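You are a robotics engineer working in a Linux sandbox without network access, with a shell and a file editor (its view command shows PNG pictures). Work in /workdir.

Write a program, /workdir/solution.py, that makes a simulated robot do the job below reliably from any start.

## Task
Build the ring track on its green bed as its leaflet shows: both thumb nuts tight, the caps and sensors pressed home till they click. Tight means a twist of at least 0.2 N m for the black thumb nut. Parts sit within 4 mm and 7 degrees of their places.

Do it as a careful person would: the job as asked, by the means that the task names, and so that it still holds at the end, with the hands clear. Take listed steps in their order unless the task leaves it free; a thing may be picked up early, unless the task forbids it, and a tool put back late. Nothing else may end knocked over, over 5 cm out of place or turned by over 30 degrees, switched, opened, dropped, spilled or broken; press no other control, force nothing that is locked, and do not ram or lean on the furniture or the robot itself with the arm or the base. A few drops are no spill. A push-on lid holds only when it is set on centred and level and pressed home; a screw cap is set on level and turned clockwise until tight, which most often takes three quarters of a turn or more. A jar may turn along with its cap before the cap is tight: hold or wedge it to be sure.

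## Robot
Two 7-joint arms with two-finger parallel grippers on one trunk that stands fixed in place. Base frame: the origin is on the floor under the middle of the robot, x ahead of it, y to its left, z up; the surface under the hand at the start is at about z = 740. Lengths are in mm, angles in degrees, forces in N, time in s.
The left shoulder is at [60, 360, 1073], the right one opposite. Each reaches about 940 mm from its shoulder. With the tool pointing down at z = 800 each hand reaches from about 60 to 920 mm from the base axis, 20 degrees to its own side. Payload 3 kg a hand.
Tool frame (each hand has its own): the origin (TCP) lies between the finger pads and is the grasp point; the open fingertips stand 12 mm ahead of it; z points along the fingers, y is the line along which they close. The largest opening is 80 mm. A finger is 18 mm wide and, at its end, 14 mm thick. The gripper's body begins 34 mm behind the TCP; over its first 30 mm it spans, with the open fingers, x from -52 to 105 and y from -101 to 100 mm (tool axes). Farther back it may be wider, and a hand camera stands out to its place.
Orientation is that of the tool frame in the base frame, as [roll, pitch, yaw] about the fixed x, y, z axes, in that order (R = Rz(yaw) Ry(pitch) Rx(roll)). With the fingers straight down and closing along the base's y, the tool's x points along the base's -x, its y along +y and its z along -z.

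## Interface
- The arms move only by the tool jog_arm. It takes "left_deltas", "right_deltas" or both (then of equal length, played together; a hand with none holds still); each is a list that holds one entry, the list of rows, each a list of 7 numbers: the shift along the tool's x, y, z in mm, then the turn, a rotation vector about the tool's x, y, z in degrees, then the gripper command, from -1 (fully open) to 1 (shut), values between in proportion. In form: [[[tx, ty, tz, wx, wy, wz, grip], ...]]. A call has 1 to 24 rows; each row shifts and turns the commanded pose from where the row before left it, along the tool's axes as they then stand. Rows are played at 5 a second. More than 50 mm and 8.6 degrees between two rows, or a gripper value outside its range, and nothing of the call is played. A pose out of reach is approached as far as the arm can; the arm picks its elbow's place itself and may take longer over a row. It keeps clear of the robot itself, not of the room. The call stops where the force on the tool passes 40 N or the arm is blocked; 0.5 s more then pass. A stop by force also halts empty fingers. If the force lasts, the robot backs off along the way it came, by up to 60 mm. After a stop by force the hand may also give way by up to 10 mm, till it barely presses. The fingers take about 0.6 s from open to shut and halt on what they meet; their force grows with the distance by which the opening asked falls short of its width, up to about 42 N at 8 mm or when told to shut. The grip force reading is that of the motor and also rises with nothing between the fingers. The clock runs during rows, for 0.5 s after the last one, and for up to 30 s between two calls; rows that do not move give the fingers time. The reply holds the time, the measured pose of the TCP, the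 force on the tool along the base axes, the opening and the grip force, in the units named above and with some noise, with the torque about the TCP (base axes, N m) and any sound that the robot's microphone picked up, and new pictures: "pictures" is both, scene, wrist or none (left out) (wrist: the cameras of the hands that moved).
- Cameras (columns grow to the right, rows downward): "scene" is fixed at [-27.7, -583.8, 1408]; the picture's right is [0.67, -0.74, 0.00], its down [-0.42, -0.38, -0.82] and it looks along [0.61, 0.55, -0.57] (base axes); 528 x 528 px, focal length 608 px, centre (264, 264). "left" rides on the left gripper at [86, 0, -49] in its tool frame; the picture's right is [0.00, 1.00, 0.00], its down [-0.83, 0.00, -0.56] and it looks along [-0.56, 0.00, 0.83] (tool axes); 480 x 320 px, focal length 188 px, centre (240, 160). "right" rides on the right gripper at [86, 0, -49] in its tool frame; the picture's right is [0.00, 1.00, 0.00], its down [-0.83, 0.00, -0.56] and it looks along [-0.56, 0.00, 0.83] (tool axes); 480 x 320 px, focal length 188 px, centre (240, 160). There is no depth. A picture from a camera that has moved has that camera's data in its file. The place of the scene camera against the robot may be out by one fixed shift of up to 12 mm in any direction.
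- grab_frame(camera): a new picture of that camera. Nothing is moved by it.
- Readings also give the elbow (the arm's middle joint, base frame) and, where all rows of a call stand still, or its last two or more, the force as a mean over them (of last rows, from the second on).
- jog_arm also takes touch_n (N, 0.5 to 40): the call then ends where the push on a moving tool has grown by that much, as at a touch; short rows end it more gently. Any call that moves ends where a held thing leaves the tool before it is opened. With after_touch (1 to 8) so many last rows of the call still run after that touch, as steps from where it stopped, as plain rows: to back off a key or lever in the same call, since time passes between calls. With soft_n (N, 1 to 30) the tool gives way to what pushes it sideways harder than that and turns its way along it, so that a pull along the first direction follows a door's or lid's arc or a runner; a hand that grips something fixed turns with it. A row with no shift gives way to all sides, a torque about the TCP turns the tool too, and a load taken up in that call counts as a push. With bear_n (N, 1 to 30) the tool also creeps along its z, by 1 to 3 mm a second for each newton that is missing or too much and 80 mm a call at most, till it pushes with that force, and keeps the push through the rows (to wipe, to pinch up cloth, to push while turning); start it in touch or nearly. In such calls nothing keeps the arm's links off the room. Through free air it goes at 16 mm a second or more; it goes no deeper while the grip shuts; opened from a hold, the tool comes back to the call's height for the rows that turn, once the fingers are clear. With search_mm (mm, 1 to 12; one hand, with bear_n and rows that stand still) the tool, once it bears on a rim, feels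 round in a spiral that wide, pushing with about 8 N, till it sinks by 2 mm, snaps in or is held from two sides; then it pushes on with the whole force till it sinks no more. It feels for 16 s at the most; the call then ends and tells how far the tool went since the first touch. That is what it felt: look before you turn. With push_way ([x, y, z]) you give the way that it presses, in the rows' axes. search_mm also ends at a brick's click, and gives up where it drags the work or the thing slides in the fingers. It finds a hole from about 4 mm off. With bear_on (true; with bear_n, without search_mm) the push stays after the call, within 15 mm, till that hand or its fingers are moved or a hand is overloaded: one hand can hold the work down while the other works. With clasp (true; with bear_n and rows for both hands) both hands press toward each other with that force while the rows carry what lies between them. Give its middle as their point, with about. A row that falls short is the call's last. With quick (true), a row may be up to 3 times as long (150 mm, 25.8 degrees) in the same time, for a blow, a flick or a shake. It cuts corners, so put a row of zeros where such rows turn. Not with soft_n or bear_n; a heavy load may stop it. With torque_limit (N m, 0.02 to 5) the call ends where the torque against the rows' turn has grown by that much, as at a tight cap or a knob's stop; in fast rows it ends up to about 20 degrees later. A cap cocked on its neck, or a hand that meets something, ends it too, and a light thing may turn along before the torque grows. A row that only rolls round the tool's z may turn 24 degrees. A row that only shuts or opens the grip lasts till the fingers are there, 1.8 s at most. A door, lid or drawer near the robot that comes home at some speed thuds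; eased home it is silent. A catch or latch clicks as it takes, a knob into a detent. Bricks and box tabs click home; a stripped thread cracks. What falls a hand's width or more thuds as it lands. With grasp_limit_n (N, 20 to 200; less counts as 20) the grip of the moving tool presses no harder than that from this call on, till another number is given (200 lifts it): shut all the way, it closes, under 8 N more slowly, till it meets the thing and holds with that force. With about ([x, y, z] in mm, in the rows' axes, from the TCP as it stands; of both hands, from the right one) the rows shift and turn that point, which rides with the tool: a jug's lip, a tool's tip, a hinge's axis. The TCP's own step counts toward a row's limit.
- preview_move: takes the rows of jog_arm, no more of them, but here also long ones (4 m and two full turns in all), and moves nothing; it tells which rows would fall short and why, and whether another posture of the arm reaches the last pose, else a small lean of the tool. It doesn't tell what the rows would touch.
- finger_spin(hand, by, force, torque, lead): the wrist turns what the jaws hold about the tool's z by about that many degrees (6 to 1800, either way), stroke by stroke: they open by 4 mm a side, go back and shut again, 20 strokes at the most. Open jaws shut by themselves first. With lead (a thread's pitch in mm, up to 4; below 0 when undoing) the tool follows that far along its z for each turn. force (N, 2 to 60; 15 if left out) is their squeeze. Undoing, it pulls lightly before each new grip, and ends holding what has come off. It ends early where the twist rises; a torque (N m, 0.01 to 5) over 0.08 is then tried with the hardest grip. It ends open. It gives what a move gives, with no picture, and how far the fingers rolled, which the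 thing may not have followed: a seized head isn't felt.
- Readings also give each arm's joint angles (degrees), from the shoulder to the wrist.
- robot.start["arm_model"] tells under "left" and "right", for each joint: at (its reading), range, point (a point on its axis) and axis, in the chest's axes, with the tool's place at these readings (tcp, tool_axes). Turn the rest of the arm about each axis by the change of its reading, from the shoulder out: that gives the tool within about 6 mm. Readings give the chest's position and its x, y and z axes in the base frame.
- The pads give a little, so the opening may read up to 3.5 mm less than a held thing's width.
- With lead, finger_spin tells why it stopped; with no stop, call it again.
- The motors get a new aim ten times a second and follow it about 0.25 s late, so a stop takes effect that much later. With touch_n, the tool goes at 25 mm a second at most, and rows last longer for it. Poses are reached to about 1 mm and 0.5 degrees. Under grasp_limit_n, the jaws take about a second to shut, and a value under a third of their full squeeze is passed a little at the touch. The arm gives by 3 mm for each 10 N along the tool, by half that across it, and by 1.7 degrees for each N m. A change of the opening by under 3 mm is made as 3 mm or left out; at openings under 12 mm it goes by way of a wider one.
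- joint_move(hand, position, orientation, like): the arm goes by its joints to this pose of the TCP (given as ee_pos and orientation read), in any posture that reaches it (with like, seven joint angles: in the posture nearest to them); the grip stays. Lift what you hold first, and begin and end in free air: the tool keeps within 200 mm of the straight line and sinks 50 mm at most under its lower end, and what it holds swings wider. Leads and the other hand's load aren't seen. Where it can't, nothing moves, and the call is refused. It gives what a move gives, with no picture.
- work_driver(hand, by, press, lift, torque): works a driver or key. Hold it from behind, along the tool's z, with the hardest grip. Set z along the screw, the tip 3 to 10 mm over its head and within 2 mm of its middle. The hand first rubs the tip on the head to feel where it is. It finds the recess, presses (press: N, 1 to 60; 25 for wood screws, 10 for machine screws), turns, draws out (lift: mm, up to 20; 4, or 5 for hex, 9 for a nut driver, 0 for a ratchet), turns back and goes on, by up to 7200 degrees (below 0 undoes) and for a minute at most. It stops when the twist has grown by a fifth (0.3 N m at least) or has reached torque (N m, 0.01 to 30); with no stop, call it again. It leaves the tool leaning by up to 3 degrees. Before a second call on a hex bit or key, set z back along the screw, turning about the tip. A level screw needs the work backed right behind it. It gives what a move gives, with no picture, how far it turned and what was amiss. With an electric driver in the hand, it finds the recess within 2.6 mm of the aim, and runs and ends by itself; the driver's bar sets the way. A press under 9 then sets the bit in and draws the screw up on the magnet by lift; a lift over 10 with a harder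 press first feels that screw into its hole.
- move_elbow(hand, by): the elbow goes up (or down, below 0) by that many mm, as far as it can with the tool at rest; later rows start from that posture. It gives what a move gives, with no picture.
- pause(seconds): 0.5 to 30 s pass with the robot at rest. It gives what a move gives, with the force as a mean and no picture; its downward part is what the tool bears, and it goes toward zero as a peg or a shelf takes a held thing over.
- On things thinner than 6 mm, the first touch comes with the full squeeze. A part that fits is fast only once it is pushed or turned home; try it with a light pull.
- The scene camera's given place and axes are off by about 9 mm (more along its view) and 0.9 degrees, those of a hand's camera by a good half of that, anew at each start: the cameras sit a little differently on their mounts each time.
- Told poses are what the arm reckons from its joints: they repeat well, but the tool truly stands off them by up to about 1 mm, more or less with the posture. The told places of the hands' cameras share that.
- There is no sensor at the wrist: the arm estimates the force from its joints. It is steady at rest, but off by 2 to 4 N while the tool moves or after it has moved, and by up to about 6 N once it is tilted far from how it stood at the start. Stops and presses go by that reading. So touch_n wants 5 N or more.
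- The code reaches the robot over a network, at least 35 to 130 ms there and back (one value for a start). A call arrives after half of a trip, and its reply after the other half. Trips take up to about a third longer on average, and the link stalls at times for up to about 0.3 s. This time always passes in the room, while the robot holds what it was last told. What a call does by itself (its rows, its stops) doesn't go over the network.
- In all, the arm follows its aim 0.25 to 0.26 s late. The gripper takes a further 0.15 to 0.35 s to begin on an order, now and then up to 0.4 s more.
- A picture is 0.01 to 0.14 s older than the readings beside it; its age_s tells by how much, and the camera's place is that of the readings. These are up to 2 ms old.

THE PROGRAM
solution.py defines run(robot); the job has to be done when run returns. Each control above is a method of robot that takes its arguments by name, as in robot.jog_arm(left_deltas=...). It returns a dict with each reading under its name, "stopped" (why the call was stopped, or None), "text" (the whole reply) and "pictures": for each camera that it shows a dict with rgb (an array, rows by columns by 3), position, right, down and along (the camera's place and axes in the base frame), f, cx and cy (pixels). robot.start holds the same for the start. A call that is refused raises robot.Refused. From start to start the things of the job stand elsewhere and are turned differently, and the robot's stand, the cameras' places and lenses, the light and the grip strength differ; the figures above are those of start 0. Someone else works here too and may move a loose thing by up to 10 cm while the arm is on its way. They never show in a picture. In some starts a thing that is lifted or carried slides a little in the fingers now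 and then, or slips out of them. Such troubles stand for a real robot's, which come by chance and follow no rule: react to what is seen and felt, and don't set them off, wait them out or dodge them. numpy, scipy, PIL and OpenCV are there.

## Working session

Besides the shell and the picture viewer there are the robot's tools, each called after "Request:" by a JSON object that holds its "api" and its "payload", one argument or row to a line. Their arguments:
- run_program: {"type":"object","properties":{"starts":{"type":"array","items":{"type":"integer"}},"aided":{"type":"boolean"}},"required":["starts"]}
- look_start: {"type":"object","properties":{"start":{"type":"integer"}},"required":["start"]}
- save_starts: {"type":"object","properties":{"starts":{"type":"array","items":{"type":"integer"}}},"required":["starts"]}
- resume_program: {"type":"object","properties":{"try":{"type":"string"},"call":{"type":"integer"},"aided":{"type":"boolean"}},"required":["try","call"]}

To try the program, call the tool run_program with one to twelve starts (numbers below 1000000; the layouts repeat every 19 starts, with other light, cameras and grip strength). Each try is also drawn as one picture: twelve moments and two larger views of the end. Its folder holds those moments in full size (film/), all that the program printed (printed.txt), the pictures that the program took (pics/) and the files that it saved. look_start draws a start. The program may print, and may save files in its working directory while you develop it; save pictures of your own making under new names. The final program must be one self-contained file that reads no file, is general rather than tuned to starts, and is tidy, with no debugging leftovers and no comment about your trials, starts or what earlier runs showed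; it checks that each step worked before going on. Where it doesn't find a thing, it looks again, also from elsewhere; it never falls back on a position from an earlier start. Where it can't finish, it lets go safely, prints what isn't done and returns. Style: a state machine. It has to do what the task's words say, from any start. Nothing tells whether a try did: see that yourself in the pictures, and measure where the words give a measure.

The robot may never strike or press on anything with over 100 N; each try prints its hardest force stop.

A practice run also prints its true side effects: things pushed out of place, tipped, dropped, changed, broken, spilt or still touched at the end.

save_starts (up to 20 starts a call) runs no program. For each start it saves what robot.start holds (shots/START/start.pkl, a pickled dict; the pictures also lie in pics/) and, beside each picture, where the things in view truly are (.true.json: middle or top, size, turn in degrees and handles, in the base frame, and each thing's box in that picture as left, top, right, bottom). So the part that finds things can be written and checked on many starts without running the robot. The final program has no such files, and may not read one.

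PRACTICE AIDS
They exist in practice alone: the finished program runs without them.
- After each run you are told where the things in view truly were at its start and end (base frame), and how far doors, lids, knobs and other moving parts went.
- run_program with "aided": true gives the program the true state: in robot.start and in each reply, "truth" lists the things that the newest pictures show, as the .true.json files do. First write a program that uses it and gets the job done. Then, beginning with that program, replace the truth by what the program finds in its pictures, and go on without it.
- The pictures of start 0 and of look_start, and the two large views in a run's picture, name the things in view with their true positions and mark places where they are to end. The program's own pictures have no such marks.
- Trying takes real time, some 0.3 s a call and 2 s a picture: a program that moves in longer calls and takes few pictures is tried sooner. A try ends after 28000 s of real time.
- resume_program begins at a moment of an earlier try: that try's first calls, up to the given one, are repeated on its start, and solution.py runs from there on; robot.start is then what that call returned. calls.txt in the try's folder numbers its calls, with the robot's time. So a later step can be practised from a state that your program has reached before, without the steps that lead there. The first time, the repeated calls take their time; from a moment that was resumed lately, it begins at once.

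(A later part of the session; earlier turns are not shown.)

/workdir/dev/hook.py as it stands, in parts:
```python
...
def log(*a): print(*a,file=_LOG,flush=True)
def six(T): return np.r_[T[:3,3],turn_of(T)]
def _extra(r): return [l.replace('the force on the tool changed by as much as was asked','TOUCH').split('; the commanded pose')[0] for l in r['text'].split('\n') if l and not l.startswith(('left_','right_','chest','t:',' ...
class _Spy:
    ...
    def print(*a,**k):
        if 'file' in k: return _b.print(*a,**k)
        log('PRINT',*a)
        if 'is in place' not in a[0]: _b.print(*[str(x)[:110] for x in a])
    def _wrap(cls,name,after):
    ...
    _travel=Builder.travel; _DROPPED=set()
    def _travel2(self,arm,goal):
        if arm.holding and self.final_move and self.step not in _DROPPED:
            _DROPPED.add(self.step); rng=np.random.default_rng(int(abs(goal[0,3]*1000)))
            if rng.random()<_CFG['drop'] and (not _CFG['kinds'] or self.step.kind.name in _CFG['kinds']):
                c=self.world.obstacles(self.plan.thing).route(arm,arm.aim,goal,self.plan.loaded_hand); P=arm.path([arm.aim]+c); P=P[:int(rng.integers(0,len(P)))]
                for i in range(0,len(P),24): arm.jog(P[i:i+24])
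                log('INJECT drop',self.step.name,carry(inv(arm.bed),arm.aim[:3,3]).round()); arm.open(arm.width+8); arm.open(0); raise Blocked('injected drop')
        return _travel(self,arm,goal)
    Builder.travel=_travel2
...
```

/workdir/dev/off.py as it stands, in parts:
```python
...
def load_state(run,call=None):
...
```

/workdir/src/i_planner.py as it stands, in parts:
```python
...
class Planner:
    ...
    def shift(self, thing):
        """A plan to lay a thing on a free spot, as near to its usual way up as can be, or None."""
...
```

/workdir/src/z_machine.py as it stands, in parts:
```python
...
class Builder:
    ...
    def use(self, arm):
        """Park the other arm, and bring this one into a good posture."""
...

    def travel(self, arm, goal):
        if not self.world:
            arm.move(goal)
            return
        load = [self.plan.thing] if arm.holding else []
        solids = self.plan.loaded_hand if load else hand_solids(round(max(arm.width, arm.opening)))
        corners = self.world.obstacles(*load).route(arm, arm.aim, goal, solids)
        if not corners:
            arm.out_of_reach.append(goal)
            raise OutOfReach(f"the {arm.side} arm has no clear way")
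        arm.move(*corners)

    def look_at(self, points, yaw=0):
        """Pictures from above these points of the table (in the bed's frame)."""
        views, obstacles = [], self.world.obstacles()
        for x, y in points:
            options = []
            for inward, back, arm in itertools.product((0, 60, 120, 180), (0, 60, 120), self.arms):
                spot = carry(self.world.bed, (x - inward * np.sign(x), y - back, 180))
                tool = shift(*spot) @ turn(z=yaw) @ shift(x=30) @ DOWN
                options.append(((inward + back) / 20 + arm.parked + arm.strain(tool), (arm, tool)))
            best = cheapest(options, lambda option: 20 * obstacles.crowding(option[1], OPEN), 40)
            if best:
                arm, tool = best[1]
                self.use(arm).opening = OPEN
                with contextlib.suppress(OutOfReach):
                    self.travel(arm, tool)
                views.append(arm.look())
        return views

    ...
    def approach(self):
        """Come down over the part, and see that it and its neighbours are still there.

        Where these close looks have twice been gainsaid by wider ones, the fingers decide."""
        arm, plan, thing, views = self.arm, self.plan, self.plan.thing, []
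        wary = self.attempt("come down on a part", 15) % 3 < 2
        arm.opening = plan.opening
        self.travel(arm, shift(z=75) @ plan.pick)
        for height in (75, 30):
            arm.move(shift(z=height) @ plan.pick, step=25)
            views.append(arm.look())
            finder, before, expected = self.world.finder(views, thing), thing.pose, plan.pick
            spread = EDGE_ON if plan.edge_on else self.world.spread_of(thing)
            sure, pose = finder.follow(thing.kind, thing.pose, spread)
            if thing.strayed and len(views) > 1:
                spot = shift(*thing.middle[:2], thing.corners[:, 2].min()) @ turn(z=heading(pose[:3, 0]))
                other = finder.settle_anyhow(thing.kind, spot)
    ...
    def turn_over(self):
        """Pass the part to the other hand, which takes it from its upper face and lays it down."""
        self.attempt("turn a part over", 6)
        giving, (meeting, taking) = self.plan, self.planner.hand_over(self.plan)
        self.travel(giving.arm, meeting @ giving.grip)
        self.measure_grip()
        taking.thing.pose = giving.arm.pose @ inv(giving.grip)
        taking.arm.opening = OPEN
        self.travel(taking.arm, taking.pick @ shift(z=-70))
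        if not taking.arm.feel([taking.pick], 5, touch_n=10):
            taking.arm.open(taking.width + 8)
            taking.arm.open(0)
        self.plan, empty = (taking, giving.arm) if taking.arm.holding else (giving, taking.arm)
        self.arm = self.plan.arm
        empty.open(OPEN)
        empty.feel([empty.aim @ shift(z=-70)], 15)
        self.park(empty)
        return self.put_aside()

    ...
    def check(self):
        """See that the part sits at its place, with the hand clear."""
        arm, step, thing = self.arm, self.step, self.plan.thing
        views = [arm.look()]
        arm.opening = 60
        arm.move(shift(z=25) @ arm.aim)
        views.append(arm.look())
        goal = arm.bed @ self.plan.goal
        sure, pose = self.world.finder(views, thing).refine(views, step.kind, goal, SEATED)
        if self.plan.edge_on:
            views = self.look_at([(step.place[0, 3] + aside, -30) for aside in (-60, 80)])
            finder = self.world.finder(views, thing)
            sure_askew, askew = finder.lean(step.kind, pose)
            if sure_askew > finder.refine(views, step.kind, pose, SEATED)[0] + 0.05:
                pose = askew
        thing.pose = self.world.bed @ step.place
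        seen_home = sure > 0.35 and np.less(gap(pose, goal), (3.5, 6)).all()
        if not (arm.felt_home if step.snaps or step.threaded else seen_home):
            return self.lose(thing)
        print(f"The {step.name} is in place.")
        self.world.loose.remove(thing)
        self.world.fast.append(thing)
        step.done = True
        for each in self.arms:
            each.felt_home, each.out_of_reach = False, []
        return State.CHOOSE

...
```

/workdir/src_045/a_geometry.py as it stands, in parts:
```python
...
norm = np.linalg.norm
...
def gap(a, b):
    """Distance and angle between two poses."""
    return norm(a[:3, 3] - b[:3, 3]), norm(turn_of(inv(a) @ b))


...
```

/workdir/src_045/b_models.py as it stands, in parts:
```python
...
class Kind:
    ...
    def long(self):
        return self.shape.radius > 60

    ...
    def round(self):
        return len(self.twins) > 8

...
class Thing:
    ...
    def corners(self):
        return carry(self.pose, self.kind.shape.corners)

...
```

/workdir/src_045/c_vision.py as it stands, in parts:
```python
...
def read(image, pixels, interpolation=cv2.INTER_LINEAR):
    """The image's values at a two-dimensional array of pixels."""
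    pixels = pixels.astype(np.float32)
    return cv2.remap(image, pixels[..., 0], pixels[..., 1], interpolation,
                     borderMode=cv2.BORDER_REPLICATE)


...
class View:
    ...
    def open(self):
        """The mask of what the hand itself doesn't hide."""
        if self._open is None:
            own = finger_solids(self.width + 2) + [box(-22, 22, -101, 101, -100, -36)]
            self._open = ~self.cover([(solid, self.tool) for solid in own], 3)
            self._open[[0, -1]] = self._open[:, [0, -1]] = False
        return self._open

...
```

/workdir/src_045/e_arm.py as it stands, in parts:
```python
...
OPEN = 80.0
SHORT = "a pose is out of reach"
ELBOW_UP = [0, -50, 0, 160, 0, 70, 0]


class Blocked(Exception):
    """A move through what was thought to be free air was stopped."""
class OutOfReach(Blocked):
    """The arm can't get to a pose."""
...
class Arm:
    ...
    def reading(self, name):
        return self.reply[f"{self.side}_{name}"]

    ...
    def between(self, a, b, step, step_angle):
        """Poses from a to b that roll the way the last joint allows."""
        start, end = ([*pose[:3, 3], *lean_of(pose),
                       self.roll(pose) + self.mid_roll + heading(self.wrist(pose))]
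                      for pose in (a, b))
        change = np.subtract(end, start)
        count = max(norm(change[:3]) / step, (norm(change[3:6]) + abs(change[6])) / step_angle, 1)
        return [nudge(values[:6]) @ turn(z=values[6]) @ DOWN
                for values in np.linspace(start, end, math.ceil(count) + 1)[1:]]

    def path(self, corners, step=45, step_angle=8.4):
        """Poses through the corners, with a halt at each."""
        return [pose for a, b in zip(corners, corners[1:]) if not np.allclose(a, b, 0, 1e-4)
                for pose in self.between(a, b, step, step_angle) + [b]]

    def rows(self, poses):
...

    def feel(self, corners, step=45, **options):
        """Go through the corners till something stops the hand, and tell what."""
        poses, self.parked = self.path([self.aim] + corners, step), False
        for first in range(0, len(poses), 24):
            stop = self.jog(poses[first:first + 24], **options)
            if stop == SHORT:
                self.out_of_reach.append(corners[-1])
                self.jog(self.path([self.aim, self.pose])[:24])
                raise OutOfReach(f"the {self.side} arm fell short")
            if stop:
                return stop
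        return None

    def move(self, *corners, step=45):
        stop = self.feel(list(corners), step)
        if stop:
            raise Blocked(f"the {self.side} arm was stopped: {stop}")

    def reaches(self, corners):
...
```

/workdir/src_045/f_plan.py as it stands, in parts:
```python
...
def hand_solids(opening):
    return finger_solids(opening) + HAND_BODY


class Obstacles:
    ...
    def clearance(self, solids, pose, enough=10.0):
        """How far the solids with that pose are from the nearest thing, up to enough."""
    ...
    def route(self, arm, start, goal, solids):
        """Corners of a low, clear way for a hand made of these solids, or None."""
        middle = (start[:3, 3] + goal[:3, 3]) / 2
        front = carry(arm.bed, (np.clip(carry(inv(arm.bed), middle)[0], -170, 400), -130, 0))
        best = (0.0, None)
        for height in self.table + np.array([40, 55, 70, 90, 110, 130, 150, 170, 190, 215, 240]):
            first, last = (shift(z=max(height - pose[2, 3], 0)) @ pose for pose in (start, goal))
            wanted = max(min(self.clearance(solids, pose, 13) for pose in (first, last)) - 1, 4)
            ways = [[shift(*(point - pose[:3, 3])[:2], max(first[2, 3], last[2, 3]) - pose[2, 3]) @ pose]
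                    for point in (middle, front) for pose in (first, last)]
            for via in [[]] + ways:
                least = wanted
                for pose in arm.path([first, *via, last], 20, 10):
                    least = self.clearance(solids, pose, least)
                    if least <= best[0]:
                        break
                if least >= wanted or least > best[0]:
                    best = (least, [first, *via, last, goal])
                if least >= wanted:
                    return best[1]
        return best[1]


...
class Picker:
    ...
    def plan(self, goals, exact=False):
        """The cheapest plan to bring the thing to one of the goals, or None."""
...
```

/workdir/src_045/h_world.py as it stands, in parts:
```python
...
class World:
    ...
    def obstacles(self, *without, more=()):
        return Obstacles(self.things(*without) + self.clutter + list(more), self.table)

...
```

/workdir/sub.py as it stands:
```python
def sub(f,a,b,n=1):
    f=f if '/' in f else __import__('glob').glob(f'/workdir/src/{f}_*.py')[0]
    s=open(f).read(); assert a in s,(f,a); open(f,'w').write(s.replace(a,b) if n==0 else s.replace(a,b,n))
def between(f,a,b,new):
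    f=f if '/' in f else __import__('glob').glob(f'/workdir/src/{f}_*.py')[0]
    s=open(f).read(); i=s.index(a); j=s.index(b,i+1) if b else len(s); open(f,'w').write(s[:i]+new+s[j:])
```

```bash
cd /workdir && grep -E -A14 "^ +#260 " runs/035_start159/log.txt | grep -v '   view' | cut -c1-170; grep -E "^(259|260|262) " runs/035_start159/joints.txt; echo; grep -E -B26 -A12 "^ +#280 " runs/046_start180/log.txt | grep -v '   view' | cut -c1-190
```

```text
   #260 jog l t424 [640.5  24.2 904.4] F [-13.5   2.    0.2] w 44.1
STATE insert chute call 260
   #261 jog l t425 [640.6  24.2 904.6] F [-13.1   1.9   0.3] w 44.1
inhand 0.22 [ 0.  0.  0. -0. -0. -0.] true [-44.  -0.  19.] tilt 20 err [ -0.   0. -16.]
   #262 jog l t427 [642.3  24.1 893.8] F [-14.3   1.    0.2] w 44.8
   #263 jog l t428 [642.3  24.1 893.8] F [-14.2   0.9   0.2] w 44.8
inhand 0.24 [ 0.  0.  0. -0. -0. -0.] true [-44.  -2.  15.] tilt 14 err [ -0.   3. -11.]
base carrier 0.00 [-0.  0.  0.  0.  0.  0.]
seat [643.8  25.1 857.4] shift [0. 0. 0.]
   #264 jog l t431 [642.7  24.5 886.2] F [-6.2 -0.2  0.4] w 44.8 touch_n=6 stopped in row 8 (left hand): TOUCH
   #265 jog l t435 [643.   24.3 885.9] F [-9.2  1.3  5.4] w 44.8 bear_n=8
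   #266 jog l t447 [628.7  25.3 882.9] F [-3.2 -3.9  6.9] w 43.8 bear_n=10 search_mm=3 the left tool went since the first touch: [-14.3, 1.0, -3.0]
   #267 jog l t448 [628.7  25.4 882.9] F [-3.4 -3.8  6.5] w 43.8
259 1 770.1 245.0 788.9 180.0 -0.5 1.2 10.1 51.3 -1.1 83.3 1.0 44.9 -170.1
260 1 640.5 24.2 904.4 -178.8 -0.4 88.6 37.2 32.8 -8.3 97.2 5.9 51.7 -65.0
262 1 642.3 24.1 893.8 -179.6 -0.2 89.0 37.1 33.7 -8.1 97.7 6.0 49.6 -64.7

STATE choose carrier call 265
   #266 jog r t456 [ 300.7 -431.2 1029.4] F [-0.3  2.5 -0.1] w 60.1
plan carrier [ -21. -154.   27.] final left cost 6.2 leans 10 10 [-42.  -0.  27.]  0s
STATE approach carrier call 268
   #269 jog l t460 [498.6  69.4 843.5] F [1.  2.  1.6] w 56.1
   #270 jog l t461 [498.5  69.6 843.6] F [0.8 0.7 1.1] w 56.1
   #271 jog l t462 [498.5  69.6 843.6] F [0.7 0.6 1. ] w 56.1
follow carrier 0.93 [-0.2 -0.2 -0.1  0.  -0.  -0. ]
   #272 jog l t463 [499.8  69.3 798.7] F [0.1 0.7 1.4] w 56.1
   #273 jog l t464 [499.8  69.4 798.9] F [0.1 0.6 1.2] w 56.1
follow carrier 0.92 [ 0.  -0.1  0.   0.1 -0.   0. ]
STATE grasp carrier call 273
   #274 jog l t467 [499.6  70.4 769.1] F [1.1 0.8 1.5] w 56.1 touch_n=10
   #275 jog l t468 [499.5  70.4 769.1] F [1.9 0.4 1.7] w 41.9
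STATE lift carrier call 275
   #276 jog l t469 [499.5  70.7 803.9] F [ 2.1  1.  -0.1] w 31.7 stopped in row 4 (left hand): the held thing left the tool
PRINT lift: the left arm was stopped: stopped in row 4 (left hand): the held thing left the tool; the commanded pose is now the measured one
STATE recover carrier call 276
   #277 jog l t470 [499.5  70.6 803.7] F [ 1.4 -0.1  0.4] w 6.6
   #278 jog l t472 [499.3  70.9 824.4] F [ 1.4  0.2 -2.4] w 6.6
STATE carry carrier call 278
   #279 jog l t472 [499.3  70.7 824.3] F [ 1.3  0.3 -2.6] w 6.6
inhand 0.06 [ 0.  0.  0. -0.  0. -0.] true [24.  5. 49.] tilt 13 err [ 17.  -5. -42.]
   #280 jog l t475 [464.9  17.6 803. ] F [0.8 2.  8.9] w 6.6
STATE set_down carrier call 280
   #281 jog l t476 [464.9  17.6 803. ] F [1.1 2.1 8.3] w 6.6
inhand 0.10 [ 0.  0.  0. -0.  0. -0.] true [33.  5. 41.] tilt 0 err [  9.  -5. -34.]
   #282 jog l t479 [464.6  17.3 802.7] F [0.2 0.  0.4] w 6.6 touch_n=6 stopped in row 3 (left hand): TOUCH
   #283 jog l t480 [464.1  18.3 802.9] F [1.4 0.5 1.1] w 15.8
   #284 jog l t482 [464.5  18.6 843. ] F [ 0.8 -0.1 -0.9] w 15.8
STATE search carrier call 284
   #285 jog l t485 [444.5 121.1 922.8] F [ 1.4 -0.1  0. ] w 79.9
   #286 jog l t486 [444.4 121.  922.7] F [ 1.5  0.1 -0.1] w 79.9
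   #287 jog l t487 [443.8   0.2 921.5] F [0.4 1.4 1.1] w 79.9
```

```bash
cd /workdir && cat > /tmp/e.py <<'E'
from sub import *
import re
sub('e','''ELBOW_UP = [0, -50, 0, 160, 0, 70, 0]
''','''ELBOW_UP = [0, -50, 0, 160, 0, 70, 0]
STEP = 12
''')
sub('e','''        """Poses from a to b that roll the way the last joint allows."""
''','''        """Poses from a to b that roll the way the last joint allows; level steps are thrice as long."""
''')
sub('e','''        count = max(norm(change[:3]) / step, (norm(change[3:6]) + abs(change[6])) / step_angle, 1)
''','''        length, angle = norm(change[:3] / (3, 3, 1)), norm(change[3:6]) + abs(change[6])
        count = max(length / step, angle / step_angle, 1)
''')
sub('e','''    def path(self, corners, step=45, step_angle=8.4):
        """Poses through the corners, with a halt at each."""
        return [pose for a, b in zip(corners, corners[1:]) if not np.allclose(a, b, 0, 1e-4)
                for pose in self.between(a, b, step, step_angle) + [b]]
''','''    def path(self, corners, step=STEP, step_angle=8.4):
        """Poses through the corners, with a halt at each for the arm to catch up."""
        return [pose for a, b in zip(corners, corners[1:]) if not np.allclose(a, b, 0, 1e-4)
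                for pose in self.between(a, b, step, step_angle) + [b] * 3][:-2]
''')
sub('e','def feel(self, corners, step=45, **options):','def feel(self, corners, step=STEP, **options):')
sub('e','''    def move(self, *corners, step=45):
        stop = self.feel(list(corners), step)
        if stop:
            raise Blocked(f"the {self.side} arm was stopped: {stop}")
''','''    def move(self, *corners):
        stop = self.feel(list(corners))
        if stop:
            raise Blocked(f"the {self.side} arm was stopped: {stop}")
        if gap(self.pose, corners[-1])[0] > 2.5 and norm(self.reading("ft_force")) > 10:
            raise Blocked(f"the {self.side} arm bears on something")
''')
sub('f','arm.path([first, *via, last], 20, 10)','arm.path([first, *via, last], 7, 10)')
p='src/z_machine.py'; s=open(p).read(); s=re.sub(r', step=\d+\)',')',s); open(p,'w').write(s)
sub('z','empty.feel([empty.aim @ shift(z=-70)], 15)','empty.feel([empty.aim @ shift(z=-70)], 5)')
sub('z','taking.arm.feel([taking.pick], 5, touch_n=10)','taking.arm.feel([taking.pick], 2, touch_n=10)')
sub('z','arm.move(shift(z=20) @ plan.pick)','arm.move(shift(z=50) @ plan.pick)')
E
PYTHONPATH=. python /tmp/e.py; cat > /tmp/f.py <<'E'
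exec(open('/workdir/dev/off.py').read())
# model clearance of the hand as it opens in check(), over recorded runs
R=collections.defaultdict(list)
for d in sorted(glob.glob('runs/046*')+glob.glob('runs/038*')):
    run=d[5:]; J={int(r[0]):r for r in np.loadtxt(f'{d}/joints.txt')}
    for name,c in re.findall(r'STATE check (.*) call (\d+)',open(d+'/log.txt').read()):
        c=int(c); w,arms,steps,pl=load_state(run,c); r=J[c]; T=shift(*r[2:5]); T[:3,:3]=Rotation.from_euler('xyz',r[5:8],True).as_matrix()
        O=Obstacles(w.fast,w.table); R[name].append(round(float(min(O.clearance(hand_solids(o),shift(z=z)@T,20) for o,z in ((45,12),(60,18),(60,25)))),1))
for k,v in R.items(): print(k,sorted(v)[:4])
E
python /tmp/f.py
```

```text
coil [16.8, 19.4, 19.7, 19.8]
left spring [20.0, 20.0, 20.0, 20.0]
right spring [20.0, 20.0, 20.0, 20.0]
left weight [9.9, 10.2, 10.5, 10.5]
right weight [4.5, 4.6, 4.7, 4.8]
left cap [10.6, 12.0, 12.5, 12.7]
right cap [7.8, 12.4, 12.4, 12.5]
carrier [20.0, 20.0, 20.0, 20.0]
chute [20.0, 20.0, 20.0, 20.0]
rail [20.0, 20.0, 20.0, 20.0]
left nut [20.0, 20.0, 20.0, 20.0]
right nut [20.0, 20.0, 20.0, 20.0]
stop [20.0, 20.0, 20.0, 20.0]
left sensor [20.0, 20.0, 20.0, 20.0]
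right sensor [5.8, 7.2, 20.0, 20.0]
```

```bash
cd /workdir && cat > /tmp/e.py <<'E'
from sub import *
between('z','    def travel(self','    def look_at(','''    def travel(self, arm, goal, opening=None):
        """Go round everything to the goal; an empty hand opens that far once it has risen."""
        if not self.world:
            arm.move(goal)
            return
        load, opening = [self.plan.thing] if arm.holding else [], opening or arm.opening
        solids = self.plan.loaded_hand if load else hand_solids(round(max(arm.width, opening)))
        corners = self.world.obstacles(*load).route(arm, arm.aim, goal, solids)
        if not corners:
            arm.out_of_reach.append(goal)
            raise OutOfReach(f"the {arm.side} arm has no clear way")
        if opening > arm.opening:
            arm.move(corners.pop(0))
        arm.opening = opening
        arm.move(*corners)

''')
sub('z','''                self.use(arm).opening = OPEN
                with contextlib.suppress(OutOfReach):
                    self.travel(arm, tool)
''','''                self.use(arm)
                with contextlib.suppress(OutOfReach):
                    self.travel(arm, tool, OPEN)
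''')
sub('z','''        arm.opening = plan.opening
        self.travel(arm, shift(z=75) @ plan.pick)
''','''        self.travel(arm, shift(z=75) @ plan.pick, plan.opening)
''')
sub('z','''        taking.arm.opening = OPEN
        self.travel(taking.arm, taking.pick @ shift(z=-70))
''','''        self.travel(taking.arm, taking.pick @ shift(z=-70), OPEN)
''')
sub('z','''        arm.opening = 60
        arm.move(shift(z=25) @ arm.aim)
''','''        arm.move(shift(z=25) @ arm.aim)
        if self.world.obstacles(thing).clearance(hand_solids(60), arm.aim) > 4:
            arm.open(60)
''')
sub('dev/hook.py','def _travel2(self,arm,goal):','def _travel2(self,arm,goal,opening=None):')
sub('dev/hook.py','return _travel(self,arm,goal)','return _travel(self,arm,goal,opening)')
sub('dev/hook.py',"'picture','pics/')","'picture','pics/','stops so far')")
E
PYTHONPATH=. python /tmp/e.py; sed -i "s/print(\*\[str(x)\[:110\]/print(*[str(x)[:90]/" dev/hook.py; ./bd
```

```text
2384 lines
```

Request:
{"api": "run_program", "payload": {
  "starts": [191,192,193,194,195,196,197,201],
  "aided": true
}}

```text
start 191: the program ran to its end; ended at 1295 s after 513 calls; force stops 0; side effects: none; picture: runs/048_start191/film.png
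truly, at the start (base frame, mm): leaf spring middle [474.0, -86.0, 780.0], turned -90.0 degrees; leaf spring middle [522.0, -90.0, 780.0], turned -90.0 degrees; magnet coil middle [389.0, -122.0, 760.0], turned -140.0 degrees; balance weight middle [391.0, 33.0, 749.0], turned 88.0 degrees; balance weight middle [486.0, 94.0, 749.0], turned -127.0 degrees; track carrier middle [565.0, 230.0, 768.0], turned 170.0 degrees; ring chute middle [574.0, 332.0, 750.0], turned 2.0 degrees; cover rail middle [484.0, 398.0, 744.0], turned -179.0 degrees; end stop middle [585.0, -160.0, 747.0], turned 21.0 degrees; weight cap middle [520.0, -51.0, 746.0], turned -16.0 degrees; weight cap middle [487.0, -186.0, 746.0], turned -126.0 degrees; black thumb nut middle [466.0, -19.0, 749.0], turned 86.0 degrees; black thumb nut middle [638.0, 14.0, 749.0], turned 49.0 degrees; ring sensor middle [592.0, -269.0, 748.0], turned -109.0 degrees; ring sensor middle [500.0, 195.0, 748.0], turned 176.0 degrees; roller cap middle [479.0, -317.0, 746.0], turned -90.0 degrees
truly, at the end (base frame, mm): leaf spring middle [544.0, 37.0, 797.0], turned -90.0 degrees; leaf spring middle [544.0, 143.0, 797.0], turned -90.0 degrees; magnet coil middle [544.0, 90.0, 780.0], turned -180.0 degrees; balance weight middle [544.0, 184.0, 769.0], turned 95.0 degrees; balance weight middle [544.0, -4.0, 769.0], turned 7.0 degrees; track carrier middle [544.0, 82.0, 843.0], turned -89.0 degrees; ring chute middle [544.0, 79.0, 854.0], turned -90.0 degrees; cover rail middle [544.0, 89.0, 858.0], turned -90.0 degrees; end stop middle [545.0, -18.0, 861.0], turned 91.0 degrees; weight cap middle [544.0, -4.0, 786.0], turned -30.0 degrees; weight cap middle [544.0, 184.0, 786.0], turned -82.0 degrees;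 black thumb nut middle [554.0, 46.0, 871.0], turned 118.0 degrees; black thumb nut middle [553.0, 118.0, 871.0], turned -66.0 degrees; ring sensor middle [535.0, 167.0, 871.0], turned 165.0 degrees; ring sensor middle [536.0, 10.0, 871.0], turned -79.0 degrees; wire clamp middle [409.0, -387.0, 748.0], turned -90.0 degrees
lift: the left arm was stopped: stopped in row 4 (left hand): the held thing left the tool
The ring track is built.

start 192: the program ran to its end; ended at 1147 s after 453 calls; force stops 0; side effects: none; picture: runs/048_start192/film.png
truly, at the start (base frame, mm): leaf spring middle [424.0, -36.0, 780.0], turned -90.0 degrees; leaf spring middle [472.0, -40.0, 780.0], turned -90.0 degrees; magnet coil middle [591.0, 55.0, 760.0], turned 154.0 degrees; balance weight middle [468.0, -103.0, 749.0], turned -162.0 degrees; balance weight middle [351.0, -117.0, 749.0], turned -76.0 degrees; track carrier middle [588.0, 296.0, 768.0], turned -61.0 degrees; ring chute middle [370.0, 118.0, 750.0], turned -123.0 degrees; cover rail middle [414.0, 350.0, 744.0], turned -157.0 degrees; end stop middle [573.0, -127.0, 747.0], turned -47.0 degrees; weight cap middle [552.0, -210.0, 746.0], turned -27.0 degrees; weight cap middle [417.0, -118.0, 746.0], turned 87.0 degrees; black thumb nut middle [701.0, -196.0, 749.0], turned 11.0 degrees; black thumb nut middle [429.0, -182.0, 749.0], turned -172.0 degrees; ring sensor middle [301.0, -168.0, 748.0], turned 49.0 degrees; ring sensor middle [375.0, -216.0, 748.0], turned 27.0 degrees; wire former middle [534.0, -326.0, 751.0], turned -90.0 degrees
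truly, at the end (base frame, mm): leaf spring middle [494.0, 87.0, 797.0], turned -90.0 degrees; leaf spring middle [494.0, 193.0, 797.0], turned -90.0 degrees; magnet coil middle [494.0, 140.0, 780.0], turned -90.0 degrees; balance weight middle [494.0, 234.0, 769.0], turned -155.0 degrees; balance weight middle [494.0, 46.0, 769.0], turned -95.0 degrees; track carrier middle [495.0, 132.0, 843.0], turned -90.0 degrees; ring chute middle [494.0, 130.0, 854.0], turned -90.0 degrees; cover rail middle [495.0, 139.0, 858.0], turned -90.0 degrees; end stop middle [494.0, 32.0, 860.0], turned -90.0 degrees; weight cap middle [494.0, 46.0, 786.0], turned 38.0 degrees; weight cap middle [494.0, 234.0, 786.0], turned 71.0 degrees; black thumb nut middle [505.0, 168.0, 871.0], turned 39.0 degrees; black thumb nut middle [505.0, 96.0, 871.0], turned -148.0 degrees; ring sensor middle [486.0, 60.0, 871.0], turned 60.0 degrees; ring sensor middle [487.0, 217.0, 871.0], turned 56.0 degrees; thrust washer middle [359.0, -414.0, 744.0], turned -90.0 degrees
The ring track is built.

start 193: the program ran to its end; ended at 1283 s after 536 calls; force stops 0; side effects: none; picture: runs/048_start193/film.png
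truly, at the start (base frame, mm): leaf spring middle [574.0, -36.0, 780.0], turned -90.0 degrees; leaf spring middle [622.0, -40.0, 780.0], turned -90.0 degrees; magnet coil middle [759.0, -169.0, 760.0], turned 155.0 degrees; balance weight middle [726.0, 111.0, 749.0], turned -153.0 degrees; balance weight middle [480.0, 33.0, 749.0], turned -176.0 degrees; track carrier middle [565.0, 293.0, 768.0], turned 1.0 degrees; ring chute middle [680.0, 387.0, 750.0], turned 1.0 degrees; cover rail middle [660.0, 464.0, 744.0], turned -3.0 degrees; end stop middle [575.0, -187.0, 747.0], turned -60.0 degrees; weight cap middle [537.0, 188.0, 746.0], turned 162.0 degrees; weight cap middle [516.0, -28.0, 746.0], turned -109.0 degrees; black thumb nut middle [758.0, 8.0, 749.0], turned -160.0 degrees; black thumb nut middle [633.0, -112.0, 749.0], turned -27.0 degrees; ring sensor middle [742.0, 201.0, 748.0], turned -71.0 degrees; ring sensor middle [699.0, -215.0, 748.0], turned 44.0 degrees; roller cap middle [579.0, -267.0, 746.0], turned -90.0 degrees
truly, at the end (base frame, mm): leaf spring middle [644.0, 87.0, 797.0], turned -90.0 degrees; leaf spring middle [644.0, 193.0, 797.0], turned -90.0 degrees; magnet coil middle [644.0, 140.0, 780.0], turned 180.0 degrees; balance weight middle [644.0, 46.0, 769.0], turned 144.0 degrees; balance weight middle [644.0, 234.0, 769.0], turned -85.0 degrees; track carrier middle [644.0, 132.0, 843.0], turned -90.0 degrees; ring chute middle [644.0, 129.0, 854.0], turned -90.0 degrees; cover rail middle [644.0, 139.0, 858.0], turned -90.0 degrees; end stop middle [644.0, 32.0, 860.0], turned -90.0 degrees; weight cap middle [644.0, 234.0, 786.0], turned 119.0 degrees; weight cap middle [644.0, 46.0, 786.0], turned -50.0 degrees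; black thumb nut middle [654.0, 96.0, 871.0], turned 30.0 degrees; black thumb nut middle [654.0, 168.0, 871.0], turned -2.0 degrees; ring sensor middle [636.0, 60.0, 871.0], turned -112.0 degrees; ring sensor middle [636.0, 217.0, 871.0], turned 94.0 degrees; ring track leaflet middle [906.0, 140.0, 873.0], turned -90.0 degrees
lift: the left arm was stopped: stopped in row 4 (left hand): the held thing left the tool
The ring track is built.

start 194: the program ran to its end; ended at 1311 s after 563 calls; force stops 0; side effects: none; picture: runs/048_start194/film.png
truly, at the start (base frame, mm): leaf spring middle [574.0, -36.0, 780.0], turned -90.0 degrees; leaf spring middle [622.0, -40.0, 780.0], turned -90.0 degrees; magnet coil middle [835.0, -129.0, 760.0], turned 67.0 degrees; balance weight middle [563.0, 67.0, 749.0], turned -178.0 degrees; balance weight middle [621.0, -135.0, 749.0], turned -97.0 degrees; track carrier middle [508.0, 239.0, 768.0], turned -126.0 degrees; ring chute middle [639.0, 372.0, 750.0], turned -5.0 degrees; cover rail middle [625.0, 459.0, 744.0], turned -5.0 degrees; end stop middle [487.0, 45.0, 747.0], turned 141.0 degrees; weight cap middle [634.0, -84.0, 746.0], turned 28.0 degrees; weight cap middle [485.0, -88.0, 746.0], turned -113.0 degrees; black thumb nut middle [719.0, 88.0, 749.0], turned -15.0 degrees; black thumb nut middle [690.0, -2.0, 749.0], turned 32.0 degrees; ring sensor middle [511.0, 135.0, 748.0], turned -56.0 degrees; ring sensor middle [723.0, 144.0, 748.0], turned 75.0 degrees; roller cap middle [579.0, -267.0, 746.0], turned -90.0 degrees
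truly, at the end (base frame, mm): leaf spring middle [644.0, 87.0, 797.0], turned -90.0 degrees; leaf spring middle [644.0, 193.0, 797.0], turned -90.0 degrees; magnet coil middle [644.0, 140.0, 780.0], turned 90.0 degrees; balance weight middle [644.0, 234.0, 769.0], turned -101.0 degrees; balance weight middle [644.0, 46.0, 769.0], turned -7.0 degrees; track carrier middle [644.0, 132.0, 843.0], turned -90.0 degrees; ring chute middle [645.0, 129.0, 854.0], turned -89.0 degrees; cover rail middle [644.0, 138.0, 858.0], turned -89.0 degrees; end stop middle [645.0, 32.0, 860.0], turned 91.0 degrees; weight cap middle [644.0, 46.0, 786.0], turned 10.0 degrees; weight cap middle [644.0, 234.0, 786.0], turned -142.0 degrees; black thumb nut middle [654.0, 168.0, 871.0], turned 168.0 degrees; black thumb nut middle [655.0, 96.0, 871.0], turned -9.0 degrees; ring sensor middle [637.0, 60.0, 871.0], turned -75.0 degrees; ring sensor middle [635.0, 217.0, 871.0], turned 132.0 degrees; ring track leaflet middle [896.0, 189.0, 873.0], turned -89.0 degrees
carry: the left arm was stopped: stopped in row 6 (left hand): the held thing left the too
carry: the right arm was stopped: stopped in row 5 (right hand): the held thing left the t
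The ring track is built.

start 195: the program ran to its end; ended at 1276 s after 507 calls; force stops 0; side effects: none; picture: runs/048_start195/film.png
truly, at the start (base frame, mm): leaf spring middle [524.0, -36.0, 780.0], turned -90.0 degrees; leaf spring middle [572.0, -40.0, 780.0], turned -90.0 degrees; magnet coil middle [645.0, -85.0, 760.0], turned -20.0 degrees; balance weight middle [578.0, -188.0, 749.0], turned 89.0 degrees; balance weight middle [714.0, 144.0, 749.0], turned -24.0 degrees; track carrier middle [496.0, 112.0, 768.0], turned -111.0 degrees; ring chute middle [567.0, 329.0, 750.0], turned 23.0 degrees; cover rail middle [579.0, 455.0, 744.0], turned -177.0 degrees; end stop middle [548.0, -103.0, 747.0], turned -150.0 degrees; weight cap middle [459.0, -108.0, 746.0], turned -109.0 degrees; weight cap middle [736.0, -178.0, 746.0], turned 7.0 degrees; black thumb nut middle [682.0, 57.0, 749.0], turned -75.0 degrees; black thumb nut middle [632.0, -187.0, 749.0], turned 138.0 degrees; ring sensor middle [717.0, -9.0, 748.0], turned 135.0 degrees; ring sensor middle [714.0, -61.0, 748.0], turned 17.0 degrees; bending roller middle [459.0, -277.0, 747.0], turned -90.0 degrees
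truly, at the end (base frame, mm): leaf spring middle [594.0, 87.0, 797.0], turned -90.0 degrees; leaf spring middle [594.0, 193.0, 797.0], turned -90.0 degrees; magnet coil middle [594.0, 140.0, 780.0], turned -90.0 degrees; balance weight middle [594.0, 46.0, 769.0], turned -133.0 degrees; balance weight middle [594.0, 234.0, 769.0], turned 39.0 degrees; track carrier middle [595.0, 132.0, 843.0], turned -90.0 degrees; ring chute middle [594.0, 129.0, 854.0], turned -90.0 degrees; cover rail middle [594.0, 139.0, 858.0], turned -90.0 degrees; end stop middle [595.0, 32.0, 860.0], turned -91.0 degrees; weight cap middle [594.0, 234.0, 786.0], turned -138.0 degrees; weight cap middle [594.0, 46.0, 786.0], turned 68.0 degrees; black thumb nut middle [605.0, 168.0, 871.0], turned 102.0 degrees; black thumb nut middle [605.0, 96.0, 871.0], turned 179.0 degrees; ring sensor middle [586.0, 218.0, 871.0], turned 76.0 degrees; ring sensor middle [586.0, 61.0, 871.0], turned -77.0 degrees; thrust washer middle [459.0, -414.0, 744.0], turned -90.0 degrees
The ring track is built.

start 196: the program ran to its end; ended at 1613 s after 660 calls; force stops 0; side effects: none; picture: runs/048_start196/film.png
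truly, at the start (base frame, mm): leaf spring middle [474.0, -136.0, 780.0], turned -90.0 degrees; leaf spring middle [522.0, -140.0, 780.0], turned -90.0 degrees; magnet coil middle [393.0, -149.0, 760.0], turned 26.0 degrees; balance weight middle [384.0, -229.0, 749.0], turned 129.0 degrees; balance weight middle [622.0, -100.0, 749.0], turned 9.0 degrees; track carrier middle [435.0, 214.0, 768.0], turned -13.0 degrees; ring chute middle [545.0, 294.0, 750.0], turned -1.0 degrees; cover rail middle [574.0, 357.0, 744.0], turned 0.0 degrees; end stop middle [655.0, -222.0, 747.0], turned -70.0 degrees; weight cap middle [643.0, -23.0, 746.0], turned 142.0 degrees; weight cap middle [377.0, 104.0, 746.0], turned -108.0 degrees; black thumb nut middle [761.0, -225.0, 749.0], turned -80.0 degrees; black thumb nut middle [401.0, 33.0, 749.0], turned 73.0 degrees; ring sensor middle [459.0, 108.0, 748.0], turned -133.0 degrees; ring sensor middle [424.0, -69.0, 748.0], turned 47.0 degrees; roller cap middle [479.0, -367.0, 746.0], turned -90.0 degrees
truly, at the end (base frame, mm): leaf spring middle [544.0, -13.0, 797.0], turned -90.0 degrees; leaf spring middle [544.0, 93.0, 797.0], turned -90.0 degrees; magnet coil middle [544.0, 40.0, 780.0], turned 90.0 degrees; balance weight middle [544.0, 134.0, 769.0], turned 174.0 degrees; balance weight middle [544.0, -54.0, 769.0], turned -141.0 degrees; track carrier middle [545.0, 32.0, 843.0], turned -90.0 degrees; ring chute middle [545.0, 29.0, 854.0], turned -90.0 degrees; cover rail middle [545.0, 39.0, 858.0], turned -90.0 degrees; end stop middle [545.0, -68.0, 860.0], turned 89.0 degrees; weight cap middle [544.0, -54.0, 786.0], turned -176.0 degrees; weight cap middle [544.0, 134.0, 786.0], turned -89.0 degrees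; black thumb nut middle [555.0, -4.0, 871.0], turned 173.0 degrees; black thumb nut middle [555.0, 68.0, 871.0], turned 106.0 degrees; ring sensor middle [536.0, -40.0, 871.0], turned -84.0 degrees; ring sensor middle [537.0, 117.0, 871.0], turned 64.0 degrees; ring track leaflet middle [790.0, 46.0, 873.0], turned -87.0 degrees
The ring track is built.

start 197: the program ran to its end; ended at 1437 s after 593 calls; force stops 1, the hardest at 40 N; side effects: none; picture: runs/048_start197/film.png
truly, at the start (base frame, mm): leaf spring middle [574.0, -186.0, 780.0], turned -90.0 degrees; leaf spring middle [622.0, -190.0, 780.0], turned -90.0 degrees; magnet coil middle [562.0, -6.0, 760.0], turned 61.0 degrees; balance weight middle [722.0, -23.0, 749.0], turned 39.0 degrees; balance weight middle [592.0, -323.0, 749.0], turned -75.0 degrees; track carrier middle [680.0, 159.0, 768.0], turned 166.0 degrees; ring chute middle [725.0, 244.0, 750.0], turned -179.0 degrees; cover rail middle [653.0, 310.0, 744.0], turned -3.0 degrees; end stop middle [504.0, -318.0, 747.0], turned -38.0 degrees; weight cap middle [503.0, -151.0, 746.0], turned -107.0 degrees; weight cap middle [512.0, -100.0, 746.0], turned 57.0 degrees; black thumb nut middle [700.0, -227.0, 749.0], turned 174.0 degrees; black thumb nut middle [479.0, -195.0, 749.0], turned 79.0 degrees; ring sensor middle [611.0, -399.0, 748.0], turned 92.0 degrees; ring sensor middle [695.0, -393.0, 748.0], turned 79.0 degrees; bending roller middle [509.0, -427.0, 747.0], turned -90.0 degrees
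truly, at the end (base frame, mm): leaf spring middle [644.0, -63.0, 797.0], turned -90.0 degrees; leaf spring middle [644.0, 43.0, 797.0], turned -90.0 degrees; magnet coil middle [644.0, -10.0, 780.0], turned -180.0 degrees; balance weight middle [644.0, -104.0, 769.0], turned 140.0 degrees; balance weight middle [644.0, 84.0, 769.0], turned 28.0 degrees; track carrier middle [644.0, -18.0, 843.0], turned -90.0 degrees; ring chute middle [644.0, -21.0, 854.0], turned -90.0 degrees; cover rail middle [643.0, -11.0, 858.0], turned -90.0 degrees; end stop middle [643.0, -118.0, 860.0], turned 90.0 degrees; weight cap middle [644.0, -104.0, 786.0], turned -155.0 degrees; weight cap middle [644.0, 84.0, 786.0], turned 28.0 degrees; black thumb nut middle [654.0, -54.0, 871.0], turned 139.0 degrees; black thumb nut middle [654.0, 18.0, 871.0], turned 124.0 degrees; ring sensor middle [635.0, 67.0, 871.0], turned -102.0 degrees; ring sensor middle [636.0, -90.0, 871.0], turned 32.0 degrees; bending roller middle [509.0, -427.0, 747.0], turned -90.0 degrees
carry: the left arm was stopped: stopped in row 4 (left hand): the held thing left the too
carry: the right arm was stopped: stopped in row 10 (right hand): the held thing left the 
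The ring track is built.

start 201: the program ran to its end; ended at 1232 s after 504 calls; force stops 0; side effects: none; picture: runs/048_start201/film.png
truly, at the start (base frame, mm): leaf spring middle [474.0, -36.0, 780.0], turned -90.0 degrees; leaf spring middle [522.0, -40.0, 780.0], turned -90.0 degrees; magnet coil middle [678.0, -108.0, 760.0], turned 174.0 degrees; balance weight middle [407.0, 95.0, 749.0], turned -143.0 degrees; balance weight middle [658.0, 79.0, 749.0], turned 180.0 degrees; track carrier middle [429.0, 275.0, 768.0], turned 178.0 degrees; ring chute middle [544.0, 383.0, 750.0], turned 0.0 degrees; cover rail middle [569.0, 446.0, 744.0], turned -1.0 degrees; end stop middle [376.0, 7.0, 747.0], turned -126.0 degrees; weight cap middle [611.0, -106.0, 746.0], turned -27.0 degrees; weight cap middle [431.0, -141.0, 746.0], turned -37.0 degrees; black thumb nut middle [494.0, 8.0, 749.0], turned 85.0 degrees; black thumb nut middle [356.0, -154.0, 749.0], turned -80.0 degrees; ring sensor middle [549.0, -239.0, 748.0], turned -127.0 degrees; ring sensor middle [683.0, -13.0, 748.0], turned 102.0 degrees; roller cap middle [479.0, -267.0, 746.0], turned -90.0 degrees
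truly, at the end (base frame, mm): leaf spring middle [544.0, 87.0, 797.0], turned -90.0 degrees; leaf spring middle [544.0, 193.0, 797.0], turned -90.0 degrees; magnet coil middle [544.0, 140.0, 780.0], turned -90.0 degrees; balance weight middle [544.0, 46.0, 769.0], turned -174.0 degrees; balance weight middle [544.0, 234.0, 769.0], turned -83.0 degrees; track carrier middle [545.0, 132.0, 843.0], turned -90.0 degrees; ring chute middle [545.0, 129.0, 854.0], turned -90.0 degrees; cover rail middle [545.0, 139.0, 858.0], turned -91.0 degrees; end stop middle [544.0, 32.0, 860.0], turned -90.0 degrees; weight cap middle [544.0, 46.0, 786.0], turned 18.0 degrees; weight cap middle [544.0, 234.0, 786.0], turned -52.0 degrees; black thumb nut middle [555.0, 96.0, 871.0], turned 156.0 degrees; black thumb nut middle [555.0, 168.0, 871.0], turned -64.0 degrees; ring sensor middle [538.0, 217.0, 871.0], turned -32.0 degrees; ring sensor middle [536.0, 60.0, 871.0], turned -109.0 degrees; ring track leaflet middle [806.0, 140.0, 873.0], turned -90.0 degrees
The ring track is built.
```

```bash
cd /workdir; python dev/brief.py 048 | grep -v '^$' | sed -E 's/\w+ \[[^]]*\] ASIDE to \[[^]]*\] \w+ cost [0-9.]+ \| found \w+\[[^]]*\] tilt[0-9]+ \|/A/g' | cut -c1-600
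```

```text
048_start191 A sensor [-105 -44 8] ASIDE to [-218.2 -145.7] left cost 14.9 | SLIP @lift coil call 87 | found sensor[-131 -72 8] tilt90 | approach->search coil call 104 | found coil[268 -181 20] tilt0 | A spins 1010 900 209! 1010 900 225! 
048_start192  | spins 1000 900 234! 1010 900 235! 
048_start193 SLIP @lift right spring call 113 | found spring[178 -72 40] tilt1 | A A A spins 1120 900 111! 1130 900 111! 
048_start194 nut [52 75 9] ASIDE to [310 -110] left cost 4.0 | approach->search coil call 57 | found nut[120 87 9] tilt0 | A SLIP @carry rail call 326 | found rail[-271 -38 4] tilt0 | A SLIP @carry right nut call 421 | found nut[299 -56 9] tilt180 | nut [299 -56 9] ASIDE to [290 8.5] right cost 22.6 | A spins 1120 900 111! 990 900 235! 
048_start195 A A A spins 1100 930 110! 1140 890 111! 
048_start196 survey missing ['nut'] | survey->search coil call 49 | found nut[265 216 9] tilt0 | approach->search left weight call 158 | found weight[305 -83 9] tilt0 | found sensor[19 -151 8] tilt90 | insert left sensor call 467 | insert left sensor call 478 | found sensor[19 -151 8] tilt90 | insert left sensor call 503 | insert left sensor call 514 | insert left sensor call 525 | found sensor[18 -151 8] tilt90 | insert left sensor call 550 | insert left sensor call 561 | A sensor [106 65 8] ASIDE to [298.2 24.3] right cost 18.7 | approach->search right sensor call 603 | found missing ['senso
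048_start197 survey missing ['nut', 'sensor'] | survey->search coil call 49 | found sensor[389 -33 5] tilt90 | SLIP @carry chute call 291 | found chute[-238 46 10] tilt0 | A sensor [382 51 8] ASIDE to [298.2 -115.7] right cost 8.4 | SLIP @carry left sensor call 467 | found sensor[329 -72 8] tilt90 | sensor [389 -33 5] ASIDE to [250 -163.5] right cost 12.4 | A A spins 1130 900 101! 1130 900 132! 
048_start201 A approach->search left sensor call 420 | found sensor[379 56 8] tilt90 | A spins 1010 900 209! 1010 900 227! 
```

```bash
cd /workdir && ls && ls src && wc -l src/*.py && ls runs 2>/dev/null | tail -20
```

```text
bd
build.py
dev
lg
pics
resume.txt
runs
sheet.py
shots
show.py
solution.py
src
src_016
src_023
src_041
src_045
start0
sub.py
tr.py
v
a_geometry.py
b_models.py
c_vision.py
d_finder.py
e_arm.py
f_plan.py
g_steps.py
h_world.py
i_planner.py
z_machine.py
   193 src/a_geometry.py
   182 src/b_models.py
   295 src/c_vision.py
   257 src/d_finder.py
   189 src/e_arm.py
   253 src/f_plan.py
    56 src/g_steps.py
   129 src/h_world.py
   171 src/i_planner.py
   545 src/z_machine.py
  2270 total
046_start181
046_start182
046_start183
046_start184
046_start185
046_start186
046_start187
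046_start188
046_start189
046_start190
047_start182
047_start188
048_start191
048_start192
048_start193
048_start194
048_start195
048_start196
048_start197
048_start201
```

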